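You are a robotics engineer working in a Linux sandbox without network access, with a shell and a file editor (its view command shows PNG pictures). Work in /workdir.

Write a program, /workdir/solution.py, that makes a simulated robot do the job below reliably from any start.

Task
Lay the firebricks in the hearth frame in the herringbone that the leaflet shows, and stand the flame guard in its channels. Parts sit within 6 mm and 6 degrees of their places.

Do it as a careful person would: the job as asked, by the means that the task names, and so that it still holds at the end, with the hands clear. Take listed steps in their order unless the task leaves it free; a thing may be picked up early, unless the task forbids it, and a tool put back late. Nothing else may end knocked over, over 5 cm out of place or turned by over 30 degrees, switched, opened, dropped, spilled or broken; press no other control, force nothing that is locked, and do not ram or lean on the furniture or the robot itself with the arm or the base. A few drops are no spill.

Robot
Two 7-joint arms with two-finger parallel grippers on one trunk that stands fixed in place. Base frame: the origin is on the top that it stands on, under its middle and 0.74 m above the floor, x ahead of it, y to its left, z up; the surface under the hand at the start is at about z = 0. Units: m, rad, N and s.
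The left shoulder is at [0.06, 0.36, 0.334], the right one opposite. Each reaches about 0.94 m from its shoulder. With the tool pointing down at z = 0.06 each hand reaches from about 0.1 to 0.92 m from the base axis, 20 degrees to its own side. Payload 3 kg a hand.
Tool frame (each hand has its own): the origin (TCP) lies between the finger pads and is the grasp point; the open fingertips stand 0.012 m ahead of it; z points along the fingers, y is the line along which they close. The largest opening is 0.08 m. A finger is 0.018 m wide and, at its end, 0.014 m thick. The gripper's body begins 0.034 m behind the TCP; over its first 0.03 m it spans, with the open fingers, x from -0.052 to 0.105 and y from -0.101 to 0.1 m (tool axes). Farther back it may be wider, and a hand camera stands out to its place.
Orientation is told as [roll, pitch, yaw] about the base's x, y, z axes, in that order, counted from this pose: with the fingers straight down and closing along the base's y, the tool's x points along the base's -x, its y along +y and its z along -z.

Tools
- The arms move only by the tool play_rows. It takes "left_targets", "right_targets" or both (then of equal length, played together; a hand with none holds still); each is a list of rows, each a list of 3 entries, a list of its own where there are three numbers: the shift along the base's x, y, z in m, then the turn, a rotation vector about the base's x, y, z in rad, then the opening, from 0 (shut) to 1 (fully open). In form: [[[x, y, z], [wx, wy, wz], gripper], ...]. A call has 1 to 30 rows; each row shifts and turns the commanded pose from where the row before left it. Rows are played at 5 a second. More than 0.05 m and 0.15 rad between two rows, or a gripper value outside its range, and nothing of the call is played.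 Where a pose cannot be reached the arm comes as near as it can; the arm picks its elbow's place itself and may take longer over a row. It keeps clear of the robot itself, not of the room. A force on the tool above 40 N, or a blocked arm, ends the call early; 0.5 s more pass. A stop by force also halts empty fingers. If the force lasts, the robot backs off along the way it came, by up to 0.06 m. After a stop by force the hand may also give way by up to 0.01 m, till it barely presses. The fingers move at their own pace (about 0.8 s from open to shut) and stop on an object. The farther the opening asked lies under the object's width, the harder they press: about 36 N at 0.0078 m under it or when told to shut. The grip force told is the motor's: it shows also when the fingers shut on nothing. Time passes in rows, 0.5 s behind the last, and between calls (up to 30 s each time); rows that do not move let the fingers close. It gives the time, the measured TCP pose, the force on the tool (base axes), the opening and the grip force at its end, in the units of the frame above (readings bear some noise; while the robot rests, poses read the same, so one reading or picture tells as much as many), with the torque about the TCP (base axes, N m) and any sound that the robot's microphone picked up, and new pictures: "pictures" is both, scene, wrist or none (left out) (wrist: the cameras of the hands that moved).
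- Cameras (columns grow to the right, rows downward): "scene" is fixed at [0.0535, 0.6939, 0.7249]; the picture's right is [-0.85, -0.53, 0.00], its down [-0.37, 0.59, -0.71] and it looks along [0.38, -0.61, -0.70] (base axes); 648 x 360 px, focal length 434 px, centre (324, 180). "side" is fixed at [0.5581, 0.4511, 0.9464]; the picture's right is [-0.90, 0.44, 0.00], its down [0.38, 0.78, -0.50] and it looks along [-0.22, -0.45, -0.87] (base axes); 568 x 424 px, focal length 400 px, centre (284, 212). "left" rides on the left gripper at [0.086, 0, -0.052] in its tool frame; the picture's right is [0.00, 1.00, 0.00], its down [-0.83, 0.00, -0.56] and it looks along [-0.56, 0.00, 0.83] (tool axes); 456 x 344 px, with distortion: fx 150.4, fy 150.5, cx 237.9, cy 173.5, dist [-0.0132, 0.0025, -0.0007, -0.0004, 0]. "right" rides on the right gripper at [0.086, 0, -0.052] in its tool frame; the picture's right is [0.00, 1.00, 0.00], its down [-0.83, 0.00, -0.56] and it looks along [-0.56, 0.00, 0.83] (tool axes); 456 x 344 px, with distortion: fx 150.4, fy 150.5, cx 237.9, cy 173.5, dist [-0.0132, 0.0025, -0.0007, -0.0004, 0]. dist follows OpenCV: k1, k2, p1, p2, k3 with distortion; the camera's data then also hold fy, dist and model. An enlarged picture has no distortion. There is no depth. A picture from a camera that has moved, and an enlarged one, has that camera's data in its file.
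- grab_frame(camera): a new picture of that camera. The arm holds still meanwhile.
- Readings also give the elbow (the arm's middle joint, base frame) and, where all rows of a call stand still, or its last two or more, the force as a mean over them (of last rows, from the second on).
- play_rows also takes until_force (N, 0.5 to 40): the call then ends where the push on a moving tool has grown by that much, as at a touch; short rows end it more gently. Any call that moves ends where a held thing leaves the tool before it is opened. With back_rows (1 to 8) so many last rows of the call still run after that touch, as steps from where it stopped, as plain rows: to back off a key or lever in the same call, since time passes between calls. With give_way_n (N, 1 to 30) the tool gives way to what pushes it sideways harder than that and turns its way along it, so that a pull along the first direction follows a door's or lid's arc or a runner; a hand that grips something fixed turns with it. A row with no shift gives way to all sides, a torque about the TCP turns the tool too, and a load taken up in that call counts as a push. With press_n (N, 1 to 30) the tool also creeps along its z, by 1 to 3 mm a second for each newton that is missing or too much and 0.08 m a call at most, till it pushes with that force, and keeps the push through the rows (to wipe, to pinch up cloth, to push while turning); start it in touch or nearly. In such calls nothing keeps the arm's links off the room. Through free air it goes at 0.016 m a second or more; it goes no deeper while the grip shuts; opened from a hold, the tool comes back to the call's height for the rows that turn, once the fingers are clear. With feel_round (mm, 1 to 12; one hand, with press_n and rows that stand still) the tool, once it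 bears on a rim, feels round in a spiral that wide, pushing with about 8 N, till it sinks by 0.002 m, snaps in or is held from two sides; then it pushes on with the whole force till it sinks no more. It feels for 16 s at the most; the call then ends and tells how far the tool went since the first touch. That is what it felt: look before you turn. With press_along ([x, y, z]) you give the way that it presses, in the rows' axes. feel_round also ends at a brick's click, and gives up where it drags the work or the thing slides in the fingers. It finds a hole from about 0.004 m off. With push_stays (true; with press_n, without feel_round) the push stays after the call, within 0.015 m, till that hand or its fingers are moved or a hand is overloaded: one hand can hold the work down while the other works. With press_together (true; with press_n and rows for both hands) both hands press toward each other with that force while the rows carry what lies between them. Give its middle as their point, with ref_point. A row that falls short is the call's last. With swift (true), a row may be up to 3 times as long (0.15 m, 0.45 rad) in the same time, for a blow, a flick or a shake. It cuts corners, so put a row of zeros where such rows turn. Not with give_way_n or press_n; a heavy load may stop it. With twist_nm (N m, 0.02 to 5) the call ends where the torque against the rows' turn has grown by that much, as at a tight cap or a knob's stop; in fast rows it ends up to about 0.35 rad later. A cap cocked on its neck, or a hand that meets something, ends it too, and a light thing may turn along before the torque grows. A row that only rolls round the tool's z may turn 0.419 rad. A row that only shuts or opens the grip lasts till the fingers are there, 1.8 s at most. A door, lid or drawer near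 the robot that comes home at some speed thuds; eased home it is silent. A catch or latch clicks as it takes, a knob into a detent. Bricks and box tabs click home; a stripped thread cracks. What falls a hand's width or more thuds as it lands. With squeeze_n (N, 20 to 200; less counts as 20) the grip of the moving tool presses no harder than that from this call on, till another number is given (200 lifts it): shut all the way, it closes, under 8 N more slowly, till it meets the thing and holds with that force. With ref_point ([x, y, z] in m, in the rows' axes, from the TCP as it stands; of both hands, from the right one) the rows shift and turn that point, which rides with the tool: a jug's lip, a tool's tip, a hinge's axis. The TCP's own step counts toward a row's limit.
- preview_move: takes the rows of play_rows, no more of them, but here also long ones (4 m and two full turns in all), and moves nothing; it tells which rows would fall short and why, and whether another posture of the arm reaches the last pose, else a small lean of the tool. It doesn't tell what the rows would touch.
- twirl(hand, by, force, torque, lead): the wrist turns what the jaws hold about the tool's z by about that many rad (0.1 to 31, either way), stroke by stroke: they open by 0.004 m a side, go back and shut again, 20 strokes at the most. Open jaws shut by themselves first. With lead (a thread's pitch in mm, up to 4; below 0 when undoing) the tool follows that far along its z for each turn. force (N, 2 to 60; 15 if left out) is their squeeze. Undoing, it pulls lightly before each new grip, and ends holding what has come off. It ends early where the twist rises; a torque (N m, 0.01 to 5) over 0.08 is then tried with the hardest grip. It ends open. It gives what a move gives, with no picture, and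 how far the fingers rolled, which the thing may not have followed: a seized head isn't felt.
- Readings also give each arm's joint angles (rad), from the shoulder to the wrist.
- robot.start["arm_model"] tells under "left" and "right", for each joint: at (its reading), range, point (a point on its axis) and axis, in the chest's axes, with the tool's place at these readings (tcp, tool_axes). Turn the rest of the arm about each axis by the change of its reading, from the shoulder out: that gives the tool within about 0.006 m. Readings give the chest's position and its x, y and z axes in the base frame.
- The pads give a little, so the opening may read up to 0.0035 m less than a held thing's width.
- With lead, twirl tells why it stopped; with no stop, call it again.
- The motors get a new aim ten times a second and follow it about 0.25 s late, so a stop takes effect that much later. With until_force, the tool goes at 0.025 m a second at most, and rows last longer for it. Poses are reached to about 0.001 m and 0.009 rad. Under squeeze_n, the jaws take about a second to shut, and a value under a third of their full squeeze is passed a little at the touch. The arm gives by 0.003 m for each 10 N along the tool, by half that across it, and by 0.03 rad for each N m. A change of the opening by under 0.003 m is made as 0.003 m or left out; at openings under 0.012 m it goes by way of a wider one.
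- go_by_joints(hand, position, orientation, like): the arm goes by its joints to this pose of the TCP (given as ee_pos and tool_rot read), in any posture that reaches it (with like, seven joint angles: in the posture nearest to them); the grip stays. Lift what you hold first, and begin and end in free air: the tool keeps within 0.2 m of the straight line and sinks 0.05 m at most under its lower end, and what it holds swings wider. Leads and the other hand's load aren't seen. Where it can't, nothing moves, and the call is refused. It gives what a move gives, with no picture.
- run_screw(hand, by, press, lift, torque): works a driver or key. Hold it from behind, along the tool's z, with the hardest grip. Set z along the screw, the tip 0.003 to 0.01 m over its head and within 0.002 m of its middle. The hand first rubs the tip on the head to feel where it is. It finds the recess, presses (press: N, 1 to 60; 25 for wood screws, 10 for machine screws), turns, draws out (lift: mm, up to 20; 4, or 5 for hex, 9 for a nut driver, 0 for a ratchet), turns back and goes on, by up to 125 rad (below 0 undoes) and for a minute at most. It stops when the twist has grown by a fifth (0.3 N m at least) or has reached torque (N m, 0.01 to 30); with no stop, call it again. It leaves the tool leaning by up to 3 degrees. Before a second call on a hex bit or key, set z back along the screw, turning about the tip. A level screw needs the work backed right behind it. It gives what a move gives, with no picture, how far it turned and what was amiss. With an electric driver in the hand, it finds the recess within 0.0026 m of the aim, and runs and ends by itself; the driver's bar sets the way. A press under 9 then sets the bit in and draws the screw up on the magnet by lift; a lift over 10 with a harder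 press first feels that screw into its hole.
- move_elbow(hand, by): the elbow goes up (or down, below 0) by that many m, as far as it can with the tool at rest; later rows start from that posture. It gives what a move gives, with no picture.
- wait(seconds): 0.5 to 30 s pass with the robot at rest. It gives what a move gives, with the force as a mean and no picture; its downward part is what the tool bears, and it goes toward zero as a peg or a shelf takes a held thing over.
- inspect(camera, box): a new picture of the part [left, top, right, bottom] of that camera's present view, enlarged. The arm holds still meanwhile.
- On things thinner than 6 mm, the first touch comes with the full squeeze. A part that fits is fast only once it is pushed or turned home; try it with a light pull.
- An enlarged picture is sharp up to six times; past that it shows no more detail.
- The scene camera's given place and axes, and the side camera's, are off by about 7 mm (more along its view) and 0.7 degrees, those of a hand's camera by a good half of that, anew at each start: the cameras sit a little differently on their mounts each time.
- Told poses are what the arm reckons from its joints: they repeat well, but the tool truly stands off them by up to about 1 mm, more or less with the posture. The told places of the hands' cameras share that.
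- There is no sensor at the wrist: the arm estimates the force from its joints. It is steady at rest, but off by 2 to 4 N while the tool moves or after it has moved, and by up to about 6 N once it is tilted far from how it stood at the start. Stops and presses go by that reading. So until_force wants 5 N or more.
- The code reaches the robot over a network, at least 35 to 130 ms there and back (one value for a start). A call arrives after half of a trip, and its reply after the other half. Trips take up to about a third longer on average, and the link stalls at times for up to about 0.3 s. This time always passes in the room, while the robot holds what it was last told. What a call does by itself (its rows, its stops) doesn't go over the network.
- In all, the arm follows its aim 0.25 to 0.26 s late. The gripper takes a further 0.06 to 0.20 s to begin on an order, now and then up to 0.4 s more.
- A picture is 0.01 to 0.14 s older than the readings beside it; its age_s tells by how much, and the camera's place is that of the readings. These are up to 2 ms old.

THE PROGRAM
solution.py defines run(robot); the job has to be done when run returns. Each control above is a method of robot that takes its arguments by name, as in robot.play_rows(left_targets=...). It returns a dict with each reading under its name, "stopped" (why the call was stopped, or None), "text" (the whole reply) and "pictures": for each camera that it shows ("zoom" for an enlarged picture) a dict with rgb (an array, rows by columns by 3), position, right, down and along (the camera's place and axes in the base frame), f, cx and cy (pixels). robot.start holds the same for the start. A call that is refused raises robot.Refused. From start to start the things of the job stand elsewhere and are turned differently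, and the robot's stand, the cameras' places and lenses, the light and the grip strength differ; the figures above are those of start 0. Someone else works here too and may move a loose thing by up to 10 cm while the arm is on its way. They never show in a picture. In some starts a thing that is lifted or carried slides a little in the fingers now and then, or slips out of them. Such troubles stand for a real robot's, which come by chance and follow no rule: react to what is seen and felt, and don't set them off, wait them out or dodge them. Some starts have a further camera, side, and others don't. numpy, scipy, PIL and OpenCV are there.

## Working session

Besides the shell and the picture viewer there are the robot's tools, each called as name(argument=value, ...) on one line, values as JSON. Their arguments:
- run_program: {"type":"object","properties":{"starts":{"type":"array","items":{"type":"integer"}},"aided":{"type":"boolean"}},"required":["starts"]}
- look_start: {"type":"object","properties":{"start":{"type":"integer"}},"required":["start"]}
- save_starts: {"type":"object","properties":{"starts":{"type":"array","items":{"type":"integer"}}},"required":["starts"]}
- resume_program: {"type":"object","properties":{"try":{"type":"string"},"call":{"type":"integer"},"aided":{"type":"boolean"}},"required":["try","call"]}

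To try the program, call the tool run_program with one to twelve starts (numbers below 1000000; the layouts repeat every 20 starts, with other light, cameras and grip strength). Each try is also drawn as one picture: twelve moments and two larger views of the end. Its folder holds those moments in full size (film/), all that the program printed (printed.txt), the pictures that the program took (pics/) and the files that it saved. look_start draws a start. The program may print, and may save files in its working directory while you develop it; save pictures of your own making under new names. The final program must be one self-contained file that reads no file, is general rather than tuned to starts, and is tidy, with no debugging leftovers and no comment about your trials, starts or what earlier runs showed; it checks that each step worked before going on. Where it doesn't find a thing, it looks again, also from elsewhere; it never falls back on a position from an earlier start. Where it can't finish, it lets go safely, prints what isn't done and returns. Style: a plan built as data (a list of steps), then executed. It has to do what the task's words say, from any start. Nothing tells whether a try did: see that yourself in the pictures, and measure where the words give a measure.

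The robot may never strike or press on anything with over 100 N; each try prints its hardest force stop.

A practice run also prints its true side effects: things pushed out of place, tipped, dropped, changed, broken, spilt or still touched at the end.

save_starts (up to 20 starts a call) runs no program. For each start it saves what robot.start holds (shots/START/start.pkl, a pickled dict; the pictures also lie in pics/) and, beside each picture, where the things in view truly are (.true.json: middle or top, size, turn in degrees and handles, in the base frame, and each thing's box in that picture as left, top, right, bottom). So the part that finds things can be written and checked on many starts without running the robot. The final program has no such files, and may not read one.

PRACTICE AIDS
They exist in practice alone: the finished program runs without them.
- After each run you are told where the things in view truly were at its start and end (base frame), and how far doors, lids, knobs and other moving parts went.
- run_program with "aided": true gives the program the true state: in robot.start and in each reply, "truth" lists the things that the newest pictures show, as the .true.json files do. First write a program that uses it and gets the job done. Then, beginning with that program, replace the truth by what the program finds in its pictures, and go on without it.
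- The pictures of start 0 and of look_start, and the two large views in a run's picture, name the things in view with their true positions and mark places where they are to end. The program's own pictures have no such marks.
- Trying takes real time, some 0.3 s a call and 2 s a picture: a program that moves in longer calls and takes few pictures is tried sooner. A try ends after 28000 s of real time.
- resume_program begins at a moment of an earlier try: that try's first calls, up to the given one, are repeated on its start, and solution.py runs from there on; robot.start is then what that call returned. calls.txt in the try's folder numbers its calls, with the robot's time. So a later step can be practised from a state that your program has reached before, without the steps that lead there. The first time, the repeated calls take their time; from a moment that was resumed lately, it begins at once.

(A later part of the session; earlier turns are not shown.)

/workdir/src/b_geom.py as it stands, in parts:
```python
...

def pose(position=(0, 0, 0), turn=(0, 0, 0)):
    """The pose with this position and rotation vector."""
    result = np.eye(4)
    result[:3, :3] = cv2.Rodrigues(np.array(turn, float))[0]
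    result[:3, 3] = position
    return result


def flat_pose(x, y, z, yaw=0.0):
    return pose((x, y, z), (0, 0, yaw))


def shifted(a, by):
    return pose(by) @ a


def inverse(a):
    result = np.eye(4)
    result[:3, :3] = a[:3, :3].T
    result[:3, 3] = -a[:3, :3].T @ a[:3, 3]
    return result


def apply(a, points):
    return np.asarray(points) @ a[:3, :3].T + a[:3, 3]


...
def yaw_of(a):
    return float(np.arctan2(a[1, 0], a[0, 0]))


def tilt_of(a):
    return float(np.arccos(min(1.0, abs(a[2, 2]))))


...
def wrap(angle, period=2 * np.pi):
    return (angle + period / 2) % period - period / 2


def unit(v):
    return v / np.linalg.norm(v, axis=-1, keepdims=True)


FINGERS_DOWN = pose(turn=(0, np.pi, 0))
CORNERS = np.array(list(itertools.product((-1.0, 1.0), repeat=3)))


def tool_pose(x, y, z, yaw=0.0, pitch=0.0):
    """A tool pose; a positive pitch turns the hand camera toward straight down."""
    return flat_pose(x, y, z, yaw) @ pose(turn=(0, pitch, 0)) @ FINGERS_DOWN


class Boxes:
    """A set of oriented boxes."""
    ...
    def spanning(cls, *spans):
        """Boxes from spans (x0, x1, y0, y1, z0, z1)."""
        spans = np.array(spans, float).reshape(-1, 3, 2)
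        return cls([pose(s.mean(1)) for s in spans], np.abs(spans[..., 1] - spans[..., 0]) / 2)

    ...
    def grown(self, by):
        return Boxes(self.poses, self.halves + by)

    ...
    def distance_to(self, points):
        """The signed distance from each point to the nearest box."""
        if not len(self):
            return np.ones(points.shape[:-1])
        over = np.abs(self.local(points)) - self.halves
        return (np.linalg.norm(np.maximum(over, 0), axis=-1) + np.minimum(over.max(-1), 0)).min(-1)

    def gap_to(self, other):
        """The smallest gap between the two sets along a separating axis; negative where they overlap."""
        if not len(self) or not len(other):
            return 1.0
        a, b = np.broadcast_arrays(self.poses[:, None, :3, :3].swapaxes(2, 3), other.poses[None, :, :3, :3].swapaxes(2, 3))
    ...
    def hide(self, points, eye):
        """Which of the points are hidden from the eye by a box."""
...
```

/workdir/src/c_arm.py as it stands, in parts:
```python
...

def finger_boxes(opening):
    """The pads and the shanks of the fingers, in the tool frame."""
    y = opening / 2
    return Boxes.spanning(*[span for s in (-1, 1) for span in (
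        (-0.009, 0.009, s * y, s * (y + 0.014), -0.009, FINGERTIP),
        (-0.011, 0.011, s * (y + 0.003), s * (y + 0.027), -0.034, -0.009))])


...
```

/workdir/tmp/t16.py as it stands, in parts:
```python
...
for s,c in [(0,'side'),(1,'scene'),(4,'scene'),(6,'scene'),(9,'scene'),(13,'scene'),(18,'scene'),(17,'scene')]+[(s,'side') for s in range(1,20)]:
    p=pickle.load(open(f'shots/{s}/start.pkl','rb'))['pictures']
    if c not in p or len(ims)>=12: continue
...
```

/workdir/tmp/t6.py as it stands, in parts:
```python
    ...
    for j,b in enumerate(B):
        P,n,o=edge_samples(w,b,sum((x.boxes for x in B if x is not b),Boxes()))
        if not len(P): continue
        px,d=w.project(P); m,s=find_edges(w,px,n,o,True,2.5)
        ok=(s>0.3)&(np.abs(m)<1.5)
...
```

View /workdir/tmp/m.png

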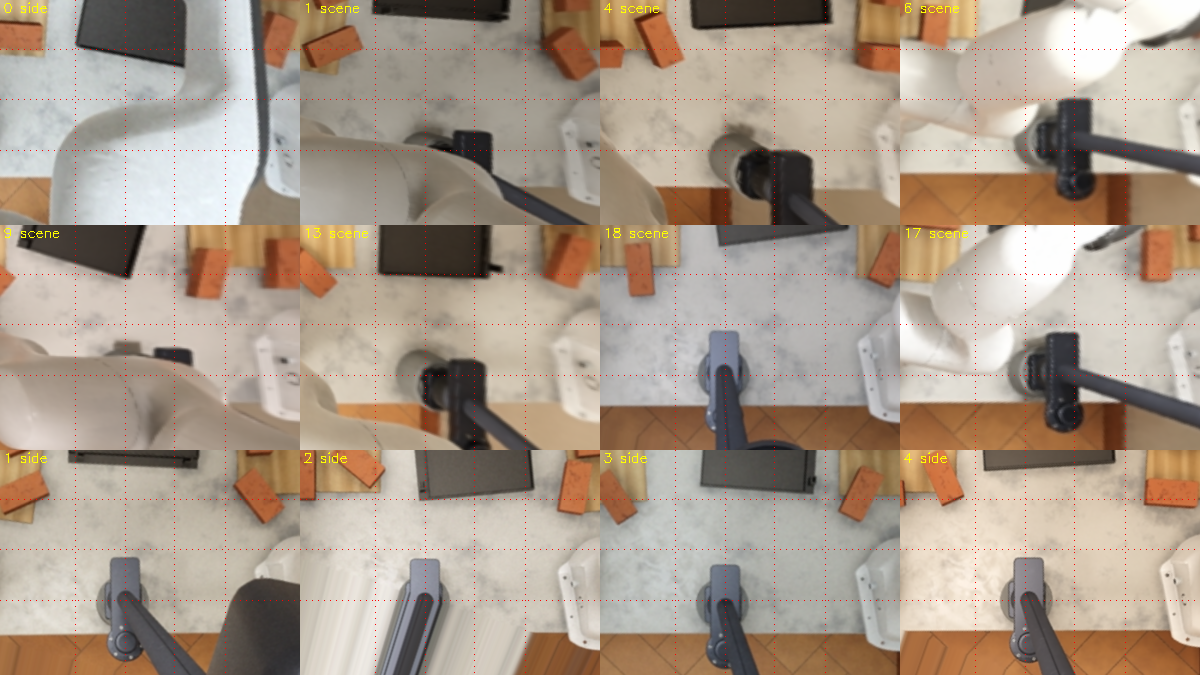

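```bash
cd /workdir; cat > src/d_things.py <<'E'
# ---------------------------------------------------------------------------------- the things

CELL, COLUMNS, ROWS = 0.050, 5, 4
BRICKS = {2: 8, 1: 4}                       # how many there are of each length in cells
HALF_HEIGHT = 0.011
BOARD_TOP = 0.008
INSIDE = np.array([0.126, 0.101])           # half the room within the frame's rim
FLOOR = 0.004                               # top of the frame's plate
SEAT = FLOOR + HALF_HEIGHT
POST_HEIGHT = 0.026
CHANNEL_Y = 0.115
POSTS = Boxes.spanning((-0.114, -0.098, -0.0053, 0.0053, 0, POST_HEIGHT), (0.098, 0.114, -0.0053, 0.0053, 0, POST_HEIGHT))
FRAME = Boxes.spanning((-0.1295, 0.1295, -0.1045, 0.1225, 0, FLOOR), (-0.129, 0.129, -0.104, 0.104, FLOOR, 0.013),
                       (-0.130, 0.130, -0.105, 0.105, 0.013, 0.016)) + POSTS.at(pose((0, CHANNEL_Y, FLOOR)))
GUARD = Boxes.spanning((-0.110, 0.110, -0.0015, 0.0015, -0.030, 0.030))
GUARD_IN_POSTS = pose((0, 0, 0.030))
GUARD_IN_FRAME = pose((0, CHANNEL_Y, FLOOR)) @ GUARD_IN_POSTS
LEAFLET_LEAN = pose((0, 0, 0.003), (0, 0.53, 0))
LEAFLET = Boxes.spanning((-0.002, 0.05, -0.213, 0.213, 0, 0.305)).at(LEAFLET_LEAN)
PANEL = apply(LEAFLET_LEAN, [(0, y, z) for z in (0.025, 0.095) for y in (-0.1072, -0.195)])     # the plan of the hearth
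TABLE = Boxes.spanning((-0.1, 1, -1, 1, -0.1, BOARD_TOP))
TRUNK = Boxes.spanning((-0.12, 0.085, -0.05, 0.05, 0, 0.2), (-0.04, 0.04, -0.04, 0.04, 0.2, 0.6))


@dataclass(eq=False)
class Body:
    """A rigid thing made of boxes. `finish` is "clay", "iron" or "mirror"; `match` and `seen` come from its last fit."""
    shape: Boxes
    pose: np.ndarray
    finish: str
    match: float = 0.0
    seen: int = 0

    @property
    def boxes(self):
        return self.shape.at(self.pose)

    @property
    def half(self):
        return self.shape.halves[0]

    @property
    def cells(self):
        return int(round(2 * self.half[0] / CELL))

    @property
    def position(self):
        return self.pose[:3, 3]


def new_brick(cells, at):
    return Body(Boxes([np.eye(4)], [(cells * CELL / 2 - 0.0005, CELL / 2 - 0.0005, HALF_HEIGHT)]), at, "clay")


def half_turns(body):
    """The turns about its upright that leave a brick or the guard looking the same."""
    count = 4 if body.cells == 1 else 2
    return [flat_pose(0, 0, 0, 2 * np.pi * k / count) for k in range(count)]


def boxes_of(bodies):
    return sum((body.boxes for body in bodies), Boxes())


@dataclass(frozen=True)
class Place:
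    """The cells of one brick. Seen with the channels at the back, columns count from the left and rows from the front."""
    column: int
    row: int
    columns: int
    rows: int

    @property
    def cells(self):
        return self.columns * self.rows

    @property
    def half(self):
        return np.array([self.columns, self.rows]) * CELL / 2

    @property
    def centre(self):
        return np.array([self.column - COLUMNS / 2, self.row - ROWS / 2]) * CELL + self.half

    @property
    def pose(self):
        return flat_pose(*self.centre, SEAT, np.pi / 2 * (self.rows > 1))

    def borders(self, other, axis, sign):
        """Whether the other place adjoins this one on that side."""
        apart, reach = other.centre - self.centre, self.half + other.half
        return abs(sign * apart[axis] - reach[axis]) < 0.001 and abs(apart[1 - axis]) < reach[1 - axis] - 0.001

    def __str__(self):
        return f"the {'long' if self.cells == 2 else 'square'} brick at column {self.column + 1}, row {self.row + 1}"


def laying_order(places):
    """Row by row from the front, as in the leaflet; within a row away from the bricks that are already there."""
    order, rest = [], list(places)
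    while rest:
        order.append(min(rest, key=lambda place: (
            place.row, *(not any(place.borders(other, 0, sign) for other in order) for sign in (-1, 1)), place.column)))
        rest.remove(order[-1])
    return order


E
cat > src/e_view.py <<'E'
# ---------------------------------------------------------------------------------- pictures and edge fits

RED_LEVEL = 0.17
CAMERA = pose((0.086, 0, -0.052)) @ pose(turn=(0, -0.597, 0)) @ pose(turn=(0, 0, np.pi / 2))    # in the tool frame
PALM = Boxes.spanning((-0.028, 0.028, -0.11, 0.11, -0.12, -0.032))
EDGES = [(k, (k + 1) % 3, (k + 2) % 3, s, t) for k in range(3) for s in (-1, 1) for t in (-1, 1)]


@dataclass(eq=False)
class Correction:
    """What a camera's told pose is off by: for all its pictures (its mount), or for those from one pose (its stance)."""
    pose: np.ndarray = field(default_factory=lambda: np.eye(4))


class View:
    """An undistorted picture of a hand camera; `hand` are the parts of the hand that stand in its way."""

    def __init__(self, picture, mount, stance, hand):
        self.told = pose(picture["position"])
        self.told[:3, :3] = Rotation.from_matrix(np.array([picture["right"], picture["down"], picture["along"]]).T).as_matrix()
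        self.mount, self.stance, self.hand = mount, stance, hand
        self.focal, self.centre = picture["f"], np.array([picture["cx"], picture["cy"]]) - 0.5
        self.rgb = cv2.GaussianBlur(np.asarray(picture["rgb"], np.float32), (0, 0), 0.7)
        log = np.log(cv2.GaussianBlur(self.rgb, (0, 0), 0.7) + 12)
        self.redness = log[..., 0] - 1.55 * log[..., 1] + 0.55 * log[..., 2]
        self.grey = self.rgb.mean(2)
        self.size = np.array(self.grey.shape[::-1])

    @property
    def camera(self):
        return self.told @ self.stance.pose @ self.mount.pose

    @property
    def eye(self):
        return self.camera[:3, 3]

    def project(self, points):
        """Pixels of points, and their depths."""
        local = apply(inverse(self.camera), points)
        return self.focal * local[..., :2] / np.maximum(local[..., 2:], 1e-3) + self.centre, local[..., 2]

    def rays(self, pixels):
        pixels = np.asarray(pixels, float)
        return np.concatenate([(pixels - self.centre) / self.focal, np.ones_like(pixels[..., :1])], -1) @ self.camera[:3, :3].T

    def at_height(self, pixels, z):
        """The points at height z that the pixels show."""
        rays = self.rays(pixels)
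        return self.eye + rays * ((z - self.eye[2]) / np.minimum(rays[..., 2], -1e-3))[..., None]

    def shows(self, points, hiders, border=2.0):
        """Which points lie in the picture and are not behind the hand or the hiders."""
        pixels, depth = self.project(points)
        inside = (depth > 0.02) & ((pixels >= border) & (pixels <= self.size - 1 - border)).all(-1)
        inside[inside] = ~(self.hand + hiders).hide(points[inside], self.eye)
        return inside


def read(image, pixels):
    """The image's values at pixels (..., 2)."""
    flat = np.asarray(pixels, np.float32).reshape(-1, 2)
    padded = np.resize(flat, (len(flat) // 1000 + 1, 1000, 2))
    values = cv2.remap(image, padded, None, cv2.INTER_LINEAR, borderMode=cv2.BORDER_REPLICATE)
    return values.reshape(-1, *image.shape[2:])[:len(flat)].reshape(pixels.shape[:-1] + image.shape[2:])


def edge_samples(view, body, others):
    """Points on the body's edges that the view shows: points, normals in the picture, and which are outline."""
    eye, points, along, outward, outline = view.eye, [], [], [], []
    boxes = body.boxes
    for a, half in zip(boxes.poses, boxes.halves):
        for k, i, j, s, t in EDGES:
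            middle = a[:3, 3] + s * half[i] * a[:3, i] + t * half[j] * a[:3, j]
            faces = sorted((s * a[:3, i], t * a[:3, j]), key=lambda normal: (normal @ (eye - middle) <= 0, -normal[2]))
            facing = [normal @ unit(eye - middle) for normal in faces]
            if facing[0] <= 0 or (facing[1] > 0 and (body.finish == "iron" or min(facing) < 0.1)):
                continue
            count = int(min(40 + 200 * half[k], 2 * half[k] * view.focal / np.linalg.norm(eye - middle) / 4))
            if count >= 2:
                points.append(middle + np.linspace(-1, 1, count + 2)[1:-1, None] * half[k] * a[:3, k])
                along += [a[:3, k]] * count
                outward += [faces[1]] * count
                outline += [facing[1] <= 0] * count
    if not points:
        return np.zeros((0, 3)), np.zeros((0, 2)), np.zeros(0, bool)
    points, outline = np.concatenate(points), np.array(outline)
    pixels, depth = view.project(points)
    normals = unit(view.project(points + 1e-4 * np.array(along))[0] - pixels + 1e-12)[:, ::-1] * (1, -1)
    normals *= np.sign(((view.project(points + 1e-4 * np.array(outward))[0] - pixels) * normals).sum(1))[:, None]
    keep = view.shows(points + 0.0003 * unit(eye - points), others + boxes.grown(-0.0002), 4)
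    beside = eye + view.rays(pixels + 2.5 * normals) * depth[:, None]
    keep &= ~view.hand.hide(beside, eye)
    if body.finish == "iron":
        keep &= ~(boxes + others).hide(eye + 1.6 * (beside - eye), eye)
    return points[keep], normals[keep], outline[keep]


def find_edges(view, pixels, normals, outline, finish, reach):
    """For each pixel, the offset along its normal of the most fitting edge, and that edge's strength (0 to 1)."""
    step, flank = 0.5, 6
    offsets = np.arange(-np.ceil(reach) - 3.5, np.ceil(reach) + 3.51, step)
    lines = pixels[:, None] + offsets[:, None] * normals[:, None]
    strips = lines + np.array([-1.5, 0, 1.5])[:, None, None, None] * (normals[:, ::-1] * (1, -1))[:, None]
    rgb, redness = read(view.rgb, strips).mean(0), read(view.redness, strips).mean(0)
    slope = np.gradient(rgb, step, axis=1)
    steep = np.linalg.norm(slope, axis=2)
    inner, outer = (np.clip((np.roll(redness, n, 1) - RED_LEVEL) / 0.12 + 0.5, 0, 1) for n in (flank, -flank))
    contrast = steep / (np.maximum(np.roll(rgb, flank, 1), np.roll(rgb, -flank, 1)).mean(2) + 20)
    darker = slope.sum(2) < 0
    if finish == "clay":
        against_other = inner * (1 - outer) * np.minimum(contrast / 0.04, 1) * (0.8 + np.minimum(contrast, 0.4) / 2)
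        against_red = inner * np.minimum(contrast / 0.15, 1) * np.where(darker, 1.0, 0.7)
        score = np.where(outline[:, None], np.maximum(against_other, 0.55 * against_red), 0.8 * against_red * outer)
    elif finish == "iron":
        score = ~darker * (1 - inner) * np.minimum(contrast / 0.3, 1)
    else:
        score = np.minimum(contrast / 0.12, 1)
    peak = (steep >= np.roll(steep, 1, 1)) & (steep > np.roll(steep, -1, 1)) & (np.abs(offsets) <= reach)
    best = (peak * score * np.exp(-0.7 * (offsets / reach) ** 2)).argmax(1).clip(1, len(offsets) - 2)
    rows = np.arange(len(pixels))
    before, at, after = (steep[rows, best + n] for n in (-1, 0, 1))
    fine = 0.5 * (before - after) / np.minimum(before - 2 * at + after, -1e-6)
    return offsets[best] + step * fine.clip(-1, 1), (peak * score)[rows, best]


def spread(across, height, lean, yaw):
    """Standard deviations of a pose, in its own axes: shifts along x, y, z and turns about them."""
    return np.array([across, across, height, lean, lean, yaw])


STANCE_ERROR = spread(0.0005, 0.0005, 0.0015, 0.0015)
MOUNT_ERROR = spread(0.004, 0.005, 0.01, 0.01)
BLEED = 0.3             # pixels by which a bright ground eats into an outline
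ROUNDING = 0.0002       # what its rounded edges take from a brick's outline


def fit_edges(views, spreads, hiders, search):
    """Moves bodies so that their edges lie on those in the views, looking `search` metres to either side.

    `spreads` gives the uncertainty of each body, and of each camera correction that is to be fitted along.
    Sets each body's `seen`, the number of edge points in view, and `match`, the share of them that were found.
    """
    parts = list(spreads)
    bodies = [part for part in parts if isinstance(part, Body)]
    prior = 1 / np.concatenate(list(spreads.values())) ** 2
    moved = np.zeros(len(prior))
    for body in bodies:
        body.match, body.seen = 0.0, 0
    for share in (1.0, 0.7, 0.45, 0.25, 0.12, 0.0):
        found = []
        for body in bodies:
            others = boxes_of(b for b in bodies if b is not body) + hiders
            for view in views:
                if not view.shows(apply(body.pose, FILLING * np.abs(body.shape.corners()).max(0)), Boxes(), -20).any():
                    continue
                points, normals, outline = edge_samples(view, body, others)
                if not len(points):
                    continue
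                pixels, depth = view.project(points)
                reach = float(np.clip(share * search * view.focal / np.median(depth), 2.5, 40))
                miss, strength = find_edges(view, pixels, normals, outline, body.finish, reach)
                miss += outline * (BLEED * (body.finish != "mirror") + ROUNDING * view.focal / depth * (body.finish != "iron"))
                pull = np.c_[normals * view.focal, -((pixels - view.centre) * normals).sum(1)] / depth[:, None]
                pull = pull @ view.camera[:3, :3].T
                row = np.zeros((len(points), len(parts), 6))
                for part, axes, sign in ((body, body.pose, 1), (view.stance, view.camera, -1), (view.mount, view.camera, -1)):
                    if part in spreads:
                        local = sign * pull @ axes[:3, :3]
                        row[:, parts.index(part)] = np.c_[local, np.cross(apply(inverse(axes), points), local)]
                found.append((row.reshape(len(points), -1), miss, strength, np.full(len(points), parts.index(body)),
                              np.full(len(points), 0.3 * reach)))
        if not found:
            return
        rows, misses, strengths, owners, scales = map(np.concatenate, zip(*found))
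        change = np.zeros(len(prior))
        for loosen in (3.0, 2.0, 1.4, 1.0, 1.0):
            trust = strengths / (1 + ((misses - rows @ change) / (loosen * scales)) ** 2) ** 1.5 / 1.5 ** 2
            change = np.linalg.solve(rows.T @ (trust[:, None] * rows) + np.diag(prior), rows.T @ (trust * misses) - prior * moved)
        moved += change
        for part, (shift, turn) in zip(parts, change.reshape(-1, 2, 3)):
            part.pose = part.pose @ pose(shift, turn)
    hits = (np.abs(misses - rows @ change) < 1.8) & (strengths > 0.15)
    for body in bodies:
        own = owners == parts.index(body)
        body.seen, body.match = int(own.sum()), float(hits[own].sum() / max(own.sum(), 1))


E
python - <<'E'
s=open('/workdir/src/b_geom.py').read()
s=s.replace("CORNERS = np.array(list(itertools.product((-1.0, 1.0), repeat=3)))\n","CORNERS = np.array(list(itertools.product((-1.0, 1.0), repeat=3)))\nFILLING = np.array(list(itertools.product(np.linspace(-1, 1, 9), np.linspace(-1, 1, 9), (-1.0, 1.0))))\n")
s=s.replace('''        if not len(self):
            return np.zeros(len(points), bool)
        start = self.local(points)
        way = self.local(eye) - start
        way[np.abs(way) < 1e-9] = 1e-9
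        low, high = (-self.halves - start) / way, (self.halves - start) / way
        enter, leave = np.minimum(low, high).max(-1), np.maximum(low, high).min(-1)
        return ((enter < leave) & (leave > 0) & (enter < 1)).any(-1)
''','''        hidden = np.zeros(len(points), bool)
        for chunk in np.array_split(np.arange(len(points)), len(points) // 4000 + 1):
            start = self.local(eye)[..., None]
            way = self.poses[:, :3, :3].swapaxes(1, 2) @ (points[chunk] - eye).T + 1e-12
            low, high = (-self.halves[..., None] - start) / way, (self.halves[..., None] - start) / way
            enter, leave = np.minimum(low, high).max(1), np.maximum(low, high).min(1)
            hidden[chunk] = ((enter < leave) & (leave > 0) & (enter < 1)).any(0)
        return hidden
''')
open('/workdir/src/b_geom.py','w').write(s)
E
cat > src/f_find.py <<'E'
# ---------------------------------------------------------------------------------- finding things

GRID = 0.002
WORKTOP = (0.10, 0.66, -0.70, 0.70)


class PlanView:
    """Pictures laid onto a level plane, on a grid whose rows go with x and whose columns go with y."""

    def __init__(self, views, z, hiders, area=WORKTOP):
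        x, y = np.meshgrid(np.arange(area[0], area[1], GRID), np.arange(area[2], area[3], GRID), indexing="ij")
        self.views, self.points = views, np.dstack([x, y, np.full(x.shape, z)])
        self.pixels = [view.project(self.points)[0] for view in views]
        self.shown = np.array([view.shows(self.points, hiders) for view in views])

    def layers(self, image_of):
        return np.array([read(image_of(view), pixels) for view, pixels in zip(self.views, self.pixels)])

    @staticmethod
    def agreed(layers, valid, otherwise=0.0):
        """The least value that any valid layer gives."""
        return np.where(valid.any(0), np.where(valid, layers, np.inf).min(0), otherwise).astype(np.float32)

    def peaks(self, terms, turns, count):
        """The best (score, pose) of a pattern. Each term is (image, weight, spans to cover, spans to leave out)."""
        size = int(np.hypot(*np.abs([span for term in terms for span in term[2]]).reshape(-1, 2, 2).max((0, 2))) / GRID) + 1
        u, v = np.mgrid[-size:size + 1, -size:size + 1] * GRID
        best, best_turn = np.full(self.points.shape[:2], -9.0), np.zeros(self.points.shape[:2])
        for turn in turns:
            x, y = u * np.cos(turn) + v * np.sin(turn), v * np.cos(turn) - u * np.sin(turn)

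            def within(spans):
                return sum((x >= x0) & (x <= x1) & (y >= y0) & (y <= y1) for x0, x1, y0, y1 in spans) > 0

            score = 0
            for image, weight, cover, leave in terms:
                mask = (within(cover) > within(leave)).astype(np.float32)
                score = score + cv2.filter2D(image, -1, weight * mask / mask.sum(), borderType=cv2.BORDER_CONSTANT)
            best_turn[score > best] = turn
            best = np.maximum(best, score)
        tops = np.argwhere(best >= cv2.dilate(best, np.ones((9, 9))))
        tops = tops[np.argsort(-best[tuple(tops.T)])[:count]]
        return [(best[i, j], flat_pose(*self.points[i, j], best_turn[i, j])) for i, j in tops]


def oblong(half_x, half_y, more=0.0):
    return [(-half_x - more, half_x + more, -half_y - more, half_y + more)]


def darkness(view):
    return np.clip((0.62 - view.grey / np.percentile(view.grey, 75)) / 0.3, 0, 1) * (view.redness < RED_LEVEL)


def clay(view):
    return np.clip((view.redness - RED_LEVEL) / 0.1 + 0.5, 0, 1)


def creases(view):
    log = np.log(view.grey + 15)
    return np.minimum(np.hypot(*np.gradient(log)) / 0.06, 1)


def best_fit(views, bodies, uncertainty, hiders, search):
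    """Fits each of the bodies by itself and gives the one whose edges are borne out best."""
    for body in bodies:
        fit_edges(views, {body: uncertainty}, hiders, search)
    return max(bodies, key=lambda body: body.seen * (body.match - 0.5))


def find_frame(views, hiders):
    plan = PlanView(views, 0.010, hiders)
    dark = plan.agreed(plan.layers(darkness), plan.shown)
    outline = oblong(0.130, 0.114)
    terms = [(dark, 1.0, outline, oblong(0.130, 0.114, -0.008)), (dark, -1.0, oblong(0.130, 0.114, 0.010), outline)]
    _, middle = plan.peaks(terms, np.arange(0, np.pi, 0.04), 1)[0]
    guesses = [Body(FRAME, middle @ flat_pose(0, 0, -0.010, turn) @ pose((0, -0.009, 0)), "iron") for turn in (0, np.pi)]
    frame = best_fit(views, guesses, spread(0.006, 0.003, 0.01, 0.03), hiders, 0.01)
    return frame if frame.match > 0.6 and frame.seen > 150 else None


def find_holders(views, hiders):
    """The pair of posts on the parts board in which the guard is kept."""
    plan = PlanView(views, BOARD_TOP + POST_HEIGHT / 2, hiders)
    dark = (plan.layers(darkness) * plan.shown).sum(0) / np.maximum(plan.shown.sum(0), 1)
    dark = cv2.morphologyEx(dark.astype(np.float32), cv2.MORPH_TOPHAT, np.ones((15, 15)))
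    ends = [(-0.114, -0.098, -0.005, 0.005), (0.098, 0.114, -0.005, 0.005)]
    terms = [(dark, 1.0, ends, []), (dark, -1.0, oblong(0.08, 0.01), [])]
    guesses = [Body(POSTS, shifted(at, (0, 0, -POST_HEIGHT / 2)), "iron") for _, at in plan.peaks(terms, np.arange(0, np.pi, 0.03), 4)]
    for guess in guesses:
        fit_edges(views, {guess: spread(0.004, 0.001, 0.003, 0.03)}, hiders + GUARD.at(guess.pose @ GUARD_IN_POSTS), 0.006)
    holders = max(guesses, key=lambda body: body.seen * (body.match - 0.4))
    return holders if holders.match > 0.5 and holders.seen > 12 else None


def find_side_wall(view, hiders):
    """The y of the wall on the right: the outermost line that runs the whole length of the top."""
    plan = PlanView([view], 0.0, hiders, (0.12, 0.60, -0.85, -0.45))
    log = np.log(plan.layers(lambda v: v.rgb)[0] + 15)
    steps = np.median((log[:, 6:] - log[:, :-6]) * (plan.shown[0, :, 6:] & plan.shown[0, :, :-6])[..., None], 0)
    strength = np.linalg.norm(steps, axis=1) + 2 * np.abs(steps[:, 0] - steps[:, 2])
    lines = np.flatnonzero((strength >= cv2.dilate(strength, np.ones((15, 1)))[:, 0]) & (strength > 0.15))
    return plan.points[0, lines[0] + 3 if len(lines) else plan.shown[0].any(0).argmax(), 1]


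LOOSE = spread(0.005, 0.006, 0.15, 0.08)


def find_bricks(views, wanted, known, hiders, tops, area=WORKTOP):
    """Bricks other than the known ones whose top faces lie near these heights; `wanted` says how many of each length."""
    guesses, found, behind = [], [], boxes_of(known)
    for top in tops:
        plan = PlanView(views, top, hiders + behind, area)
        telling = plan.shown.copy()
        for view, layer in zip(views, telling):
            layer[layer] = ~behind.hide(view.at_height(view.project(plan.points[layer])[0], 0.0), view.eye)
        red = plan.layers(clay)
        red = np.where(telling.any(0), plan.agreed(red, telling), 0.6 * plan.agreed(red, plan.shown))
        edges = np.array([cv2.dilate(layer, np.ones((2, 2))) for layer in plan.layers(creases)])
        edges = ((edges * plan.shown).sum(0) / np.maximum(plan.shown.sum(0), 1)).astype(np.float32)
        for cells in (c for c in wanted if wanted[c] > 0):
            face = new_brick(cells, np.eye(4)).half[:2]
            terms = [(red, 1.0, oblong(*face, -0.001), []), (red, -0.45, oblong(*face, 0.006), oblong(*face, 0.001)),
                     (edges, 0.4, oblong(*face, 0.0015), oblong(*face, -0.0015)), (edges, -0.4, oblong(*face, -0.005), [])]
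            guesses += [(score + 0.1 * cells, new_brick(cells, shifted(at, (0, 0, -HALF_HEIGHT))))
                        for score, at in plan.peaks(terms, np.arange(0, cells * np.pi / 2, np.pi / 40), 8 + 3 * wanted[cells]) if score > 0.4]
    for _, brick in sorted(guesses, key=lambda guess: -guess[0]):
        if sum(b.cells == brick.cells for b in found) >= wanted[brick.cells] or brick.boxes.gap_to(boxes_of(found)) < -0.008:
            continue
        others = boxes_of(found) + behind
        fit_edges(views, {brick: LOOSE}, hiders + others, 0.007)
        if is_brick(views, brick, hiders + others) and brick.boxes.gap_to(others) > -0.005:
            found.append(brick)
    return found


def is_brick(views, brick, hiders):
    """Whether the views bear out a fitted brick: its edges are there, and its top is red and has no joint."""
    top = apply(brick.pose, FILLING[FILLING[:, 2] > 0] * (brick.half - (0.004, 0.004, 0)) + (0, 0, 0.001))
    reds = np.concatenate([read(view.redness, view.project(top)[0])[view.shows(top, hiders)] for view in views])
    return brick.match > 0.6 and brick.seen > 20 and len(reds) > 30 and (reds > RED_LEVEL).mean() > 0.95


def red_patches(view):
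    """The corners of the red patches that might be the leaflet's plan of the hearth, the squarest first."""
    mask = cv2.morphologyEx((view.redness > RED_LEVEL).astype(np.uint8), cv2.MORPH_CLOSE, np.ones((int(view.focal / 100) + 2,) * 2))
    patches = []
    for contour in cv2.findContours(mask, cv2.RETR_EXTERNAL, cv2.CHAIN_APPROX_NONE)[0]:
        pixels = contour[:, 0].astype(float)
        rays = view.rays(pixels)
        right, up = -rays[:, 1] / rays[:, 0], rays[:, 2] / rays[:, 0]
        corners = pixels[[(s * right + t * up).argmax() for t in (-1, 1) for s in (-1, 1)]]
        corners += 0.5 * np.sign(corners - corners.mean(0))
        points = view.at_height(corners, PANEL[:, 2])
        misfit = np.abs((points - points.mean(0)) - (PANEL - PANEL.mean(0))).max()
        if misfit < 0.02:
            patches.append((misfit, corners))
    return [corners for _, corners in sorted(patches, key=lambda patch: patch[0])]


def leaflet_pose(view, corners):
    points = view.at_height(corners, PANEL[:, 2])
    x, y, _ = points[0] + points[2] - points[1] - points[3]
    turn = flat_pose(0, 0, 0, np.arctan2(-x, y))
    return shifted(turn, points.mean(0) - apply(turn, PANEL.mean(0)))


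def read_pattern(view, corners):
    """The places of the bricks, from the light joints in the leaflet's plan; None where they cannot be made out."""
    size = 40
    to_plan = cv2.getPerspectiveTransform(corners.astype(np.float32), np.float32([(0, 0), (COLUMNS, 0), (0, ROWS), (COLUMNS, ROWS)]) * size)
    plan = cv2.warpPerspective(view.rgb[..., 1], to_plan, (COLUMNS * size, ROWS * size))
    borders = []
    for row, column, (columns, rows) in itertools.product(range(ROWS), range(COLUMNS), ((2, 1), (1, 2))):
        if column + columns <= COLUMNS and row + rows <= ROWS:
            pair = plan[row * size:(row + rows) * size, column * size:(column + columns) * size]
            profile = (pair if columns == 2 else pair.T)[8:-8, size - 12:size + 12].mean(0)
            borders.append((profile[6:-6].max() - np.median(profile), Place(column, row, columns, rows)))
    borders.sort(key=lambda border: border[0])
    places = [place for _, place in borders[:BRICKS[2]]]
    covered = {(p.column + i, p.row + j) for p in places for i in range(p.columns) for j in range(p.rows)}
    if len(covered) < 2 * BRICKS[2] or borders[BRICKS[2]][0] < 1.5 * borders[BRICKS[2] - 1][0]:
        return None
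    return places + [Place(i, j, 1, 1) for i in range(COLUMNS) for j in range(ROWS) if (i, j) not in covered]


E
cat > dv.py <<'E'
import pickle,glob,cv2,numpy as np,time,sys
np.set_printoptions(precision=2,suppress=True,linewidth=200)
def load(run): return pickle.load(open(f'{run}/log.pkl','rb'))
def pics(log,tag): return [p for t,r in log if t==tag for p in r.get('pictures',{}).values()]
def source(g,upto='z'):
    for f in sorted(glob.glob('src/*.py')):
        if f[4]<=upto: exec(compile(open(f).read(),f,'exec'),g)
    globals()['G']=g
def mont(ims,cols,sc=1.0,out='tmp/m.png',rot=False,labels=None):
    o=[]
    for k,i in enumerate(ims):
        if i.ndim==2: i=np.dstack([i]*3)
        i=np.clip(i,0,255).astype(np.uint8)[...,::-1]
        if rot: i=i[::-1,::-1]
        i=cv2.resize(np.ascontiguousarray(i),None,fx=sc,fy=sc,interpolation=cv2.INTER_CUBIC if sc>1 else cv2.INTER_AREA)
        if labels: cv2.putText(i,str(labels[k]),(3,12),0,0.45,(0,255,255),1)
        o.append(i)
    H=max(i.shape[0] for i in o);W=max(i.shape[1] for i in o)
    M=np.zeros(((len(o)+cols-1)//cols*H,cols*W,3),np.uint8)
    for k,i in enumerate(o): M[k//cols*H:k//cols*H+i.shape[0],k%cols*W:k%cols*W+i.shape[1]]=i
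    cv2.imwrite(out,M)
def draw(view,bodies,others=None,sc=1.5,gamma=0.7):
    im=cv2.resize((255*(view.rgb/255)**gamma).astype(np.uint8),None,fx=sc,fy=sc,interpolation=cv2.INTER_CUBIC)
    for b in bodies:
        oth=G['boxes_of'](o for o in bodies if o is not b)+(others if others is not None else G['Boxes']())
        P,n,o=G['edge_samples'](view,b,oth)
        if not len(P): continue
        U=view.project(P)[0]; m,s=G['find_edges'](view,U,n,o,b.finish,2.5)
        for u,ok in zip(U,(np.abs(m)<1.8)&(s>0.15)):
            cv2.circle(im,tuple(np.round(((u+0.5)*sc-0.5)*8).astype(int).tolist()),7,(0,255,0) if ok else (0,80,255),-1,cv2.LINE_AA,3)
    return im
def undist(p):
    if 'dist' not in p: return p
    K=np.array([[p['f'],0,p['cx']-.5],[0,p['fy'],p['cy']-.5],[0,0,1]]); K2=K.copy(); K2[1,1]=p['f']
    return dict(p,rgb=cv2.undistort(p['rgb'],K,p['dist'],None,K2))
def mkview(p,mount,opening=0.08):
    v=G['View'](undist(p),mount,G['Correction'](),G['Boxes']())
    v.hand=(G['finger_boxes'](opening).grown(0.0015)+G['PALM']).at(v.told@G['inverse'](G['CAMERA'])); return v
TRUTH=pickle.load(open('/workdir/truth20.pkl','rb'))
def true_frame(t): return G['flat_pose'](t['centre'][0],t['centre'][1],0,np.radians(t['yaw']))@G['pose']((0,-0.009,0))
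E
cat > tmp/t17.py <<'E'
import sys; sys.path.insert(0,'.')
from dv import *
source(globals(),'f')
L=load('runs/004_start1'); 
for t,r in L:
    if 'pictures' in r and t!='start':
        for k,p in r['pictures'].items(): print(t,k,p['position'],p['f'])
p=L[0][1]['pictures']['left']; v=mkview(p,Correction()); print((inverse(tool_pose(*L[0][1]['left_ee_pos']))@v.told).round(3),CAMERA.round(3))
for s in range(1,11):
    L=load(f'runs/004_start{s}'); TR={t['name']:t for t in TRUTH[s]}; m=Correction(); t0=time.time()
    w=mkview(pics(L,'lf')[0],m); z=mkview(pics(L,'lfz2')[0],m); z1=mkview(pics(L,'lfz')[0],m)
    c=red_patches(w); c2=red_patches(z); lp=leaflet_pose(z,c2[0]) if c2 else leaflet_pose(w,c[0]); pat=read_pattern(z,c2[0]) if c2 else None
    t=TR.get('firebrick hearth leaflet')
    print(s,len(c),len(c2),lp[:3,3]*1000,np.degrees(yaw_of(lp)).round(1),t and (t['centre'],t['yaw']),pat and ' '.join(f'{p.column}{p.row}{p.columns}{p.rows}' for p in laying_order(pat)))
    print('   wall',find_side_wall(mkview(pics(L,'rb')[0],m),LEAFLET.at(lp)).round(3),end=' ')
    fr=find_frame([mkview(pics(L,'fr')[0],m),mkview(pics(L,'frz')[0],m)],LEAFLET.at(lp))
    if fr: d=inverse(true_frame(TR['hearth frame']))@fr.pose; print('frame',d[:3,3]*1000,np.degrees(yaw_of(d)).round(1),round(fr.match,2),fr.seen,round(time.time()-t0,1))
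    else: print('no frame')
E
python tmp/t17.py
```

```text
rb right [ 0.39 -0.38  0.38] 150.4
rbz zoom [ 0.39 -0.38  0.38] 245.2
lb left [0.39 0.28 0.39] 150.4
lbz zoom [0.39 0.28 0.39] 245.2
fr left [ 0.36 -0.04  0.32] 150.4
frz zoom [ 0.36 -0.04  0.32] 282.5
lf left [ 0.36 -0.06  0.28] 150.4
lfz zoom [ 0.36 -0.06  0.28] 244.9
lfz2 zoom [ 0.36 -0.06  0.28] 519.3
[[-0.   -0.83 -0.56  0.09]
 [ 1.   -0.   -0.   -0.  ]
 [-0.   -0.56  0.83 -0.05]
 [ 0.    0.    0.    1.  ]] [[ 0.   -0.83 -0.56  0.09]
 [ 1.    0.    0.    0.  ]
 [ 0.   -0.56  0.83 -0.05]
 [ 0.    0.    0.    1.  ]]
1 2 1 [552.15 -46.34   0.  ] -0.3 ([0.647, -0.048, 0.133], -90.0) 0021 2011 3012 4011 4112 1121 0112 1212 2221 2311 3321 0311
   wall -0.652 frame [4.04 1.29 1.28] -0.1 1.0 308 1.0
2 1 1 [566.48 -96.29   0.  ] -0.4 ([0.652, -0.097, 0.133], -90.0) 0021 2011 3012 4011 4112 1121 0112 1212 2221 2311 3321 0311
   wall -0.694 frame [  3.51  -1.98 -10.67] -0.5 1.0 302 1.0
3 1 1 [552.64 -43.3    0.  ] -1.6 ([0.646, -0.041, 0.133], -91.0) 0021 2011 3012 4011 4112 1121 0112 1212 2221 2311 3321 0311
   wall -0.648 frame [-0.11  1.85  4.14] 0.3 1.0 319 1.0
4 1 1 [553.61 -66.62   0.  ] -1.1 ([0.645, -0.066, 0.133], -91.0) 0021 2011 3012 4011 4112 1121 0112 1212 2221 2311 3321 0311
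   wall -0.654 frame [-0.5   1.16 -0.34] -0.0 1.0 317 1.0
5 1 1 [544.45 -49.81   0.  ] -0.4 ([0.641, -0.05, 0.133], -90.0) 0021 2011 3012 4011 4112 1121 0112 1212 2221 2311 3321 0311
   wall -0.65 frame [-3.38 -0.76 -6.42] -0.3 1.0 306 1.0
6 1 1 [ 549.3  -106.06    0.  ] -0.3 ([0.641, -0.1, 0.133], -90.0) 0021 2011 3012 4011 4112 1121 0112 1212 2221 2311 3321 0311
   wall -0.696 frame [-1.61  7.38 -7.51] -0.3 1.0 306 1.0
7 1 1 [544.89 -57.41   0.  ] -0.3 None 0021 2011 3012 4011 4112 1121 0112 1212 2221 2311 3321 0311
   wall -0.638 frame [-1.38 13.26 11.  ] -179.2 0.88 315 1.0
8 1 1 [551.66 -55.26   0.  ] -0.8 ([0.641, -0.05, 0.133], -90.0) 0021 2011 3012 4011 4112 1121 0112 1212 2221 2311 3321 0311
   wall -0.656 frame [-4.03 -1.82 -0.91] -0.8 1.0 315 1.0
9 1 0 [546.32  50.11   0.  ] 0.6 ([0.641, 0.05, 0.133], -90.0) None
   wall -0.538 frame [-1.6   3.16  0.81] 0.5 1.0 277 1.0
10 1 1 [553.28 -49.41   0.  ] -0.0 ([0.641, -0.05, 0.133], -90.0) 0021 2011 3012 4011 4112 1121 0112 1212 2221 2311 3321 0311
   wall -0.656 frame [-3.41 -0.35 -9.83] 0.1 1.0 304 1.0
```

```bash
cd /workdir; cat > tmp/t18.py <<'E'
import sys; sys.path.insert(0,'.')
from dv import *
source(globals(),'f')
ims=[]
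for s in range(1,11):
    L=load(f'runs/004_start{s}'); TR={t['name']:t for t in TRUTH[s]}; m=Correction(); t0=time.time()
    w=mkview(pics(L,'lf')[0],m); lf=LEAFLET.at(leaflet_pose(w,red_patches(w)[0]))
    fv=[mkview(pics(L,'fr')[0],m),mkview(pics(L,'frz')[0],m)]
    if s==7:
        for turn in (0,np.pi):
            b=Body(FRAME,true_frame(TR['hearth frame'])@pose((0,0.009,0),(0,0,turn))@pose((0,-0.009,0)),'iron'); fit_edges(fv,{b:spread(0.006,0.003,0.01,0.03)},lf,0.01); print(b.match,b.seen,b.position); ims.append(draw(fv[1],[b]))
    fr=Body(FRAME,true_frame(TR['hearth frame']),'iron'); fit_edges(fv,{fr:spread(0.001,0.0003,0.001,0.01),m:MOUNT_ERROR},lf,0.01)
    mr=Correction(); rv=[mkview(pics(L,t)[0],mr) for t in('rb','rbz')]; lv=[mkview(pics(L,t)[0],m) for t in('lb','lbz')]
    fit_edges(rv,{fr:spread(0.001,0.0003,0.001,0.01),mr:MOUNT_ERROR},lf,0.01)
    t0=time.time(); h=find_holders(rv,lf+fr.boxes.grown(0.01)); g=TR['flame guard']
    print(s,'holders',h and ((h.position-g['centre'])[:2]*1000,wrap(np.degrees(yaw_of(h.pose))-g['yaw'],180).round(1),round(h.match,2),h.seen),round(time.time()-t0,1))
    gb=GUARD.at(flat_pose(*g['centre'],np.radians(g['yaw']))).grown(0.003); t0=time.time()
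    B=[]
    for v,area in((rv,(0.1,0.66,-0.7,0.0)),(lv,(0.1,0.66,0.0,0.7))): B+=find_bricks(v,{2:8,1:4},B,lf+gb+fr.boxes,[0.028],area)
    T=[t for t in TRUTH[s] if t['name'].endswith('firebrick')]; out=[]
    for b in B:
        t=min(T,key=lambda t:np.linalg.norm(b.position-t['centre'])); 
        out.append(f"{'' if t['name'].startswith(['','sq','lo'][b.cells]) else 'KIND'}{np.linalg.norm((b.position-t['centre']))*1000:.0f}/{wrap(np.degrees(yaw_of(b.pose))-t['yaw'],90*b.cells):.0f}/{np.degrees(tilt_of(b.pose))-t['tilt']:.0f}/{b.match:.2f}")
    print('   ',len(B),len(T),' '.join(out),round(time.time()-t0,1))
    if len(B)!=12: ims+=[draw(rv[1],B),draw(lv[1],B)]
mont(ims[:6],2,rot=True)
E
python tmp/t18.py
```

```text
1 holders (array([   4.47, -194.98]), np.float64(44.0), 0.88, 16) 1.4
    12 12 2/-0/2/0.90 2/-1/-1/1.00 2/-0/4/0.82 3/2/-1/0.96 2/-2/-1/0.94 2/0/1/1.00 2/1/3/0.88 1/0/4/0.75 1/0/1/0.99 1/1/2/1.00 1/-1/5/0.73 1/0/-0/0.94 1.9
2 holders (array([70.22, 12.62]), np.float64(-60.7), 0.79, 14) 1.3
    9 12 2/0/1/0.68 4/-0/4/0.99 4/0/4/0.73 3/-0/3/0.75 2/1/1/0.64 4/1/3/1.00 1/-0/1/1.00 1/1/1/0.92 KIND25/-0/5/0.66 2.1
3 holders (array([-0.03, -2.37]), np.float64(0.3), 1.0, 16) 1.4
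    12 12 5/-0/2/0.99 4/-0/2/0.72 2/-1/1/1.00 2/-0/-13/0.81 1/-0/6/0.82 2/3/9/0.77 1/0/3/0.66 5/0/2/1.00 1/0/3/0.94 1/0/2/0.79 2/0/3/0.66 1/-0/4/0.66 2.1
4 holders None 1.5
    12 12 3/-1/6/0.78 4/0/4/0.71 4/0/1/1.00 2/1/1/0.88 2/2/6/0.81 2/1/5/0.72 1/-1/3/0.75 2/-1/3/0.89 2/-0/1/0.90 3/0/-13/0.88 3/-0/5/0.66 0/0/2/0.86 2.2
5 holders (array([-69.38,  24.24]), np.float64(-38.0), 0.7, 30) 1.5
    12 12 3/-1/8/0.76 3/0/5/0.76 3/-0/2/0.99 3/1/6/0.71 3/-2/-1/0.97 3/-0/4/0.81 3/-0/7/0.75 1/0/1/0.84 1/-0/2/0.93 2/0/1/0.99 2/-0/1/0.94 2/-1/-3/0.90 2.0
6 holders (array([ 1.65, -0.72]), np.float64(0.6), 1.0, 15) 1.4
    11 12 4/1/11/0.76 2/1/1/0.82 1/0/0/0.97 2/0/1/0.89 2/0/3/0.82 1/-0/1/0.98 1/-1/3/0.78 2/-0/1/0.91 2/0/7/0.79 1/-1/4/1.00 2/1/7/0.83 2.1
1.0 317 [ 0.34 -0.05  0.01]
0.8793650793650793 315 [ 0.34 -0.04  0.01]
7 holders None 1.4
    12 12 7/-0/6/0.73 11/1/2/1.00 9/0/5/0.74 9/0/2/0.86 9/-0/2/0.98 8/-1/4/0.82 1/0/1/0.94 1/0/2/0.98 0/0/2/0.71 2/1/2/0.99 2/-1/-2/0.79 KIND26/0/6/0.63 2.3
8 holders (array([-311.28, -200.99]), np.float64(-44.6), 0.64, 14) 1.6
    12 12 3/1/6/0.75 3/0/2/0.90 2/-1/3/0.94 3/1/1/0.88 2/0/4/0.87 5/0/8/1.00 3/0/5/0.87 1/0/2/0.98 1/0/-1/0.84 1/1/1/0.98 2/-1/5/0.67 2/0/2/0.92 2.2
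9 holders (array([-3.59, -4.89]), np.float64(0.5), 0.8, 20) 1.5
    10 12 5/1/2/0.93 4/-0/2/0.76 4/-0/5/0.92 4/0/4/0.82 4/0/1/0.75 3/0/6/0.76 1/-0/-0/0.92 0/1/3/0.77 2/0/1/0.78 KIND26/-1/4/0.61 2.1
10 holders (array([1.64, 0.09]), np.float64(0.5), 1.0, 15) 1.6
    9 12 3/0/2/1.00 2/0/7/0.77 2/0/2/0.99 7/0/-5/0.88 2/0/2/0.88 4/1/5/0.74 3/2/-3/0.81 KIND27/2/5/0.76 3/-1/3/0.98 2.4
```

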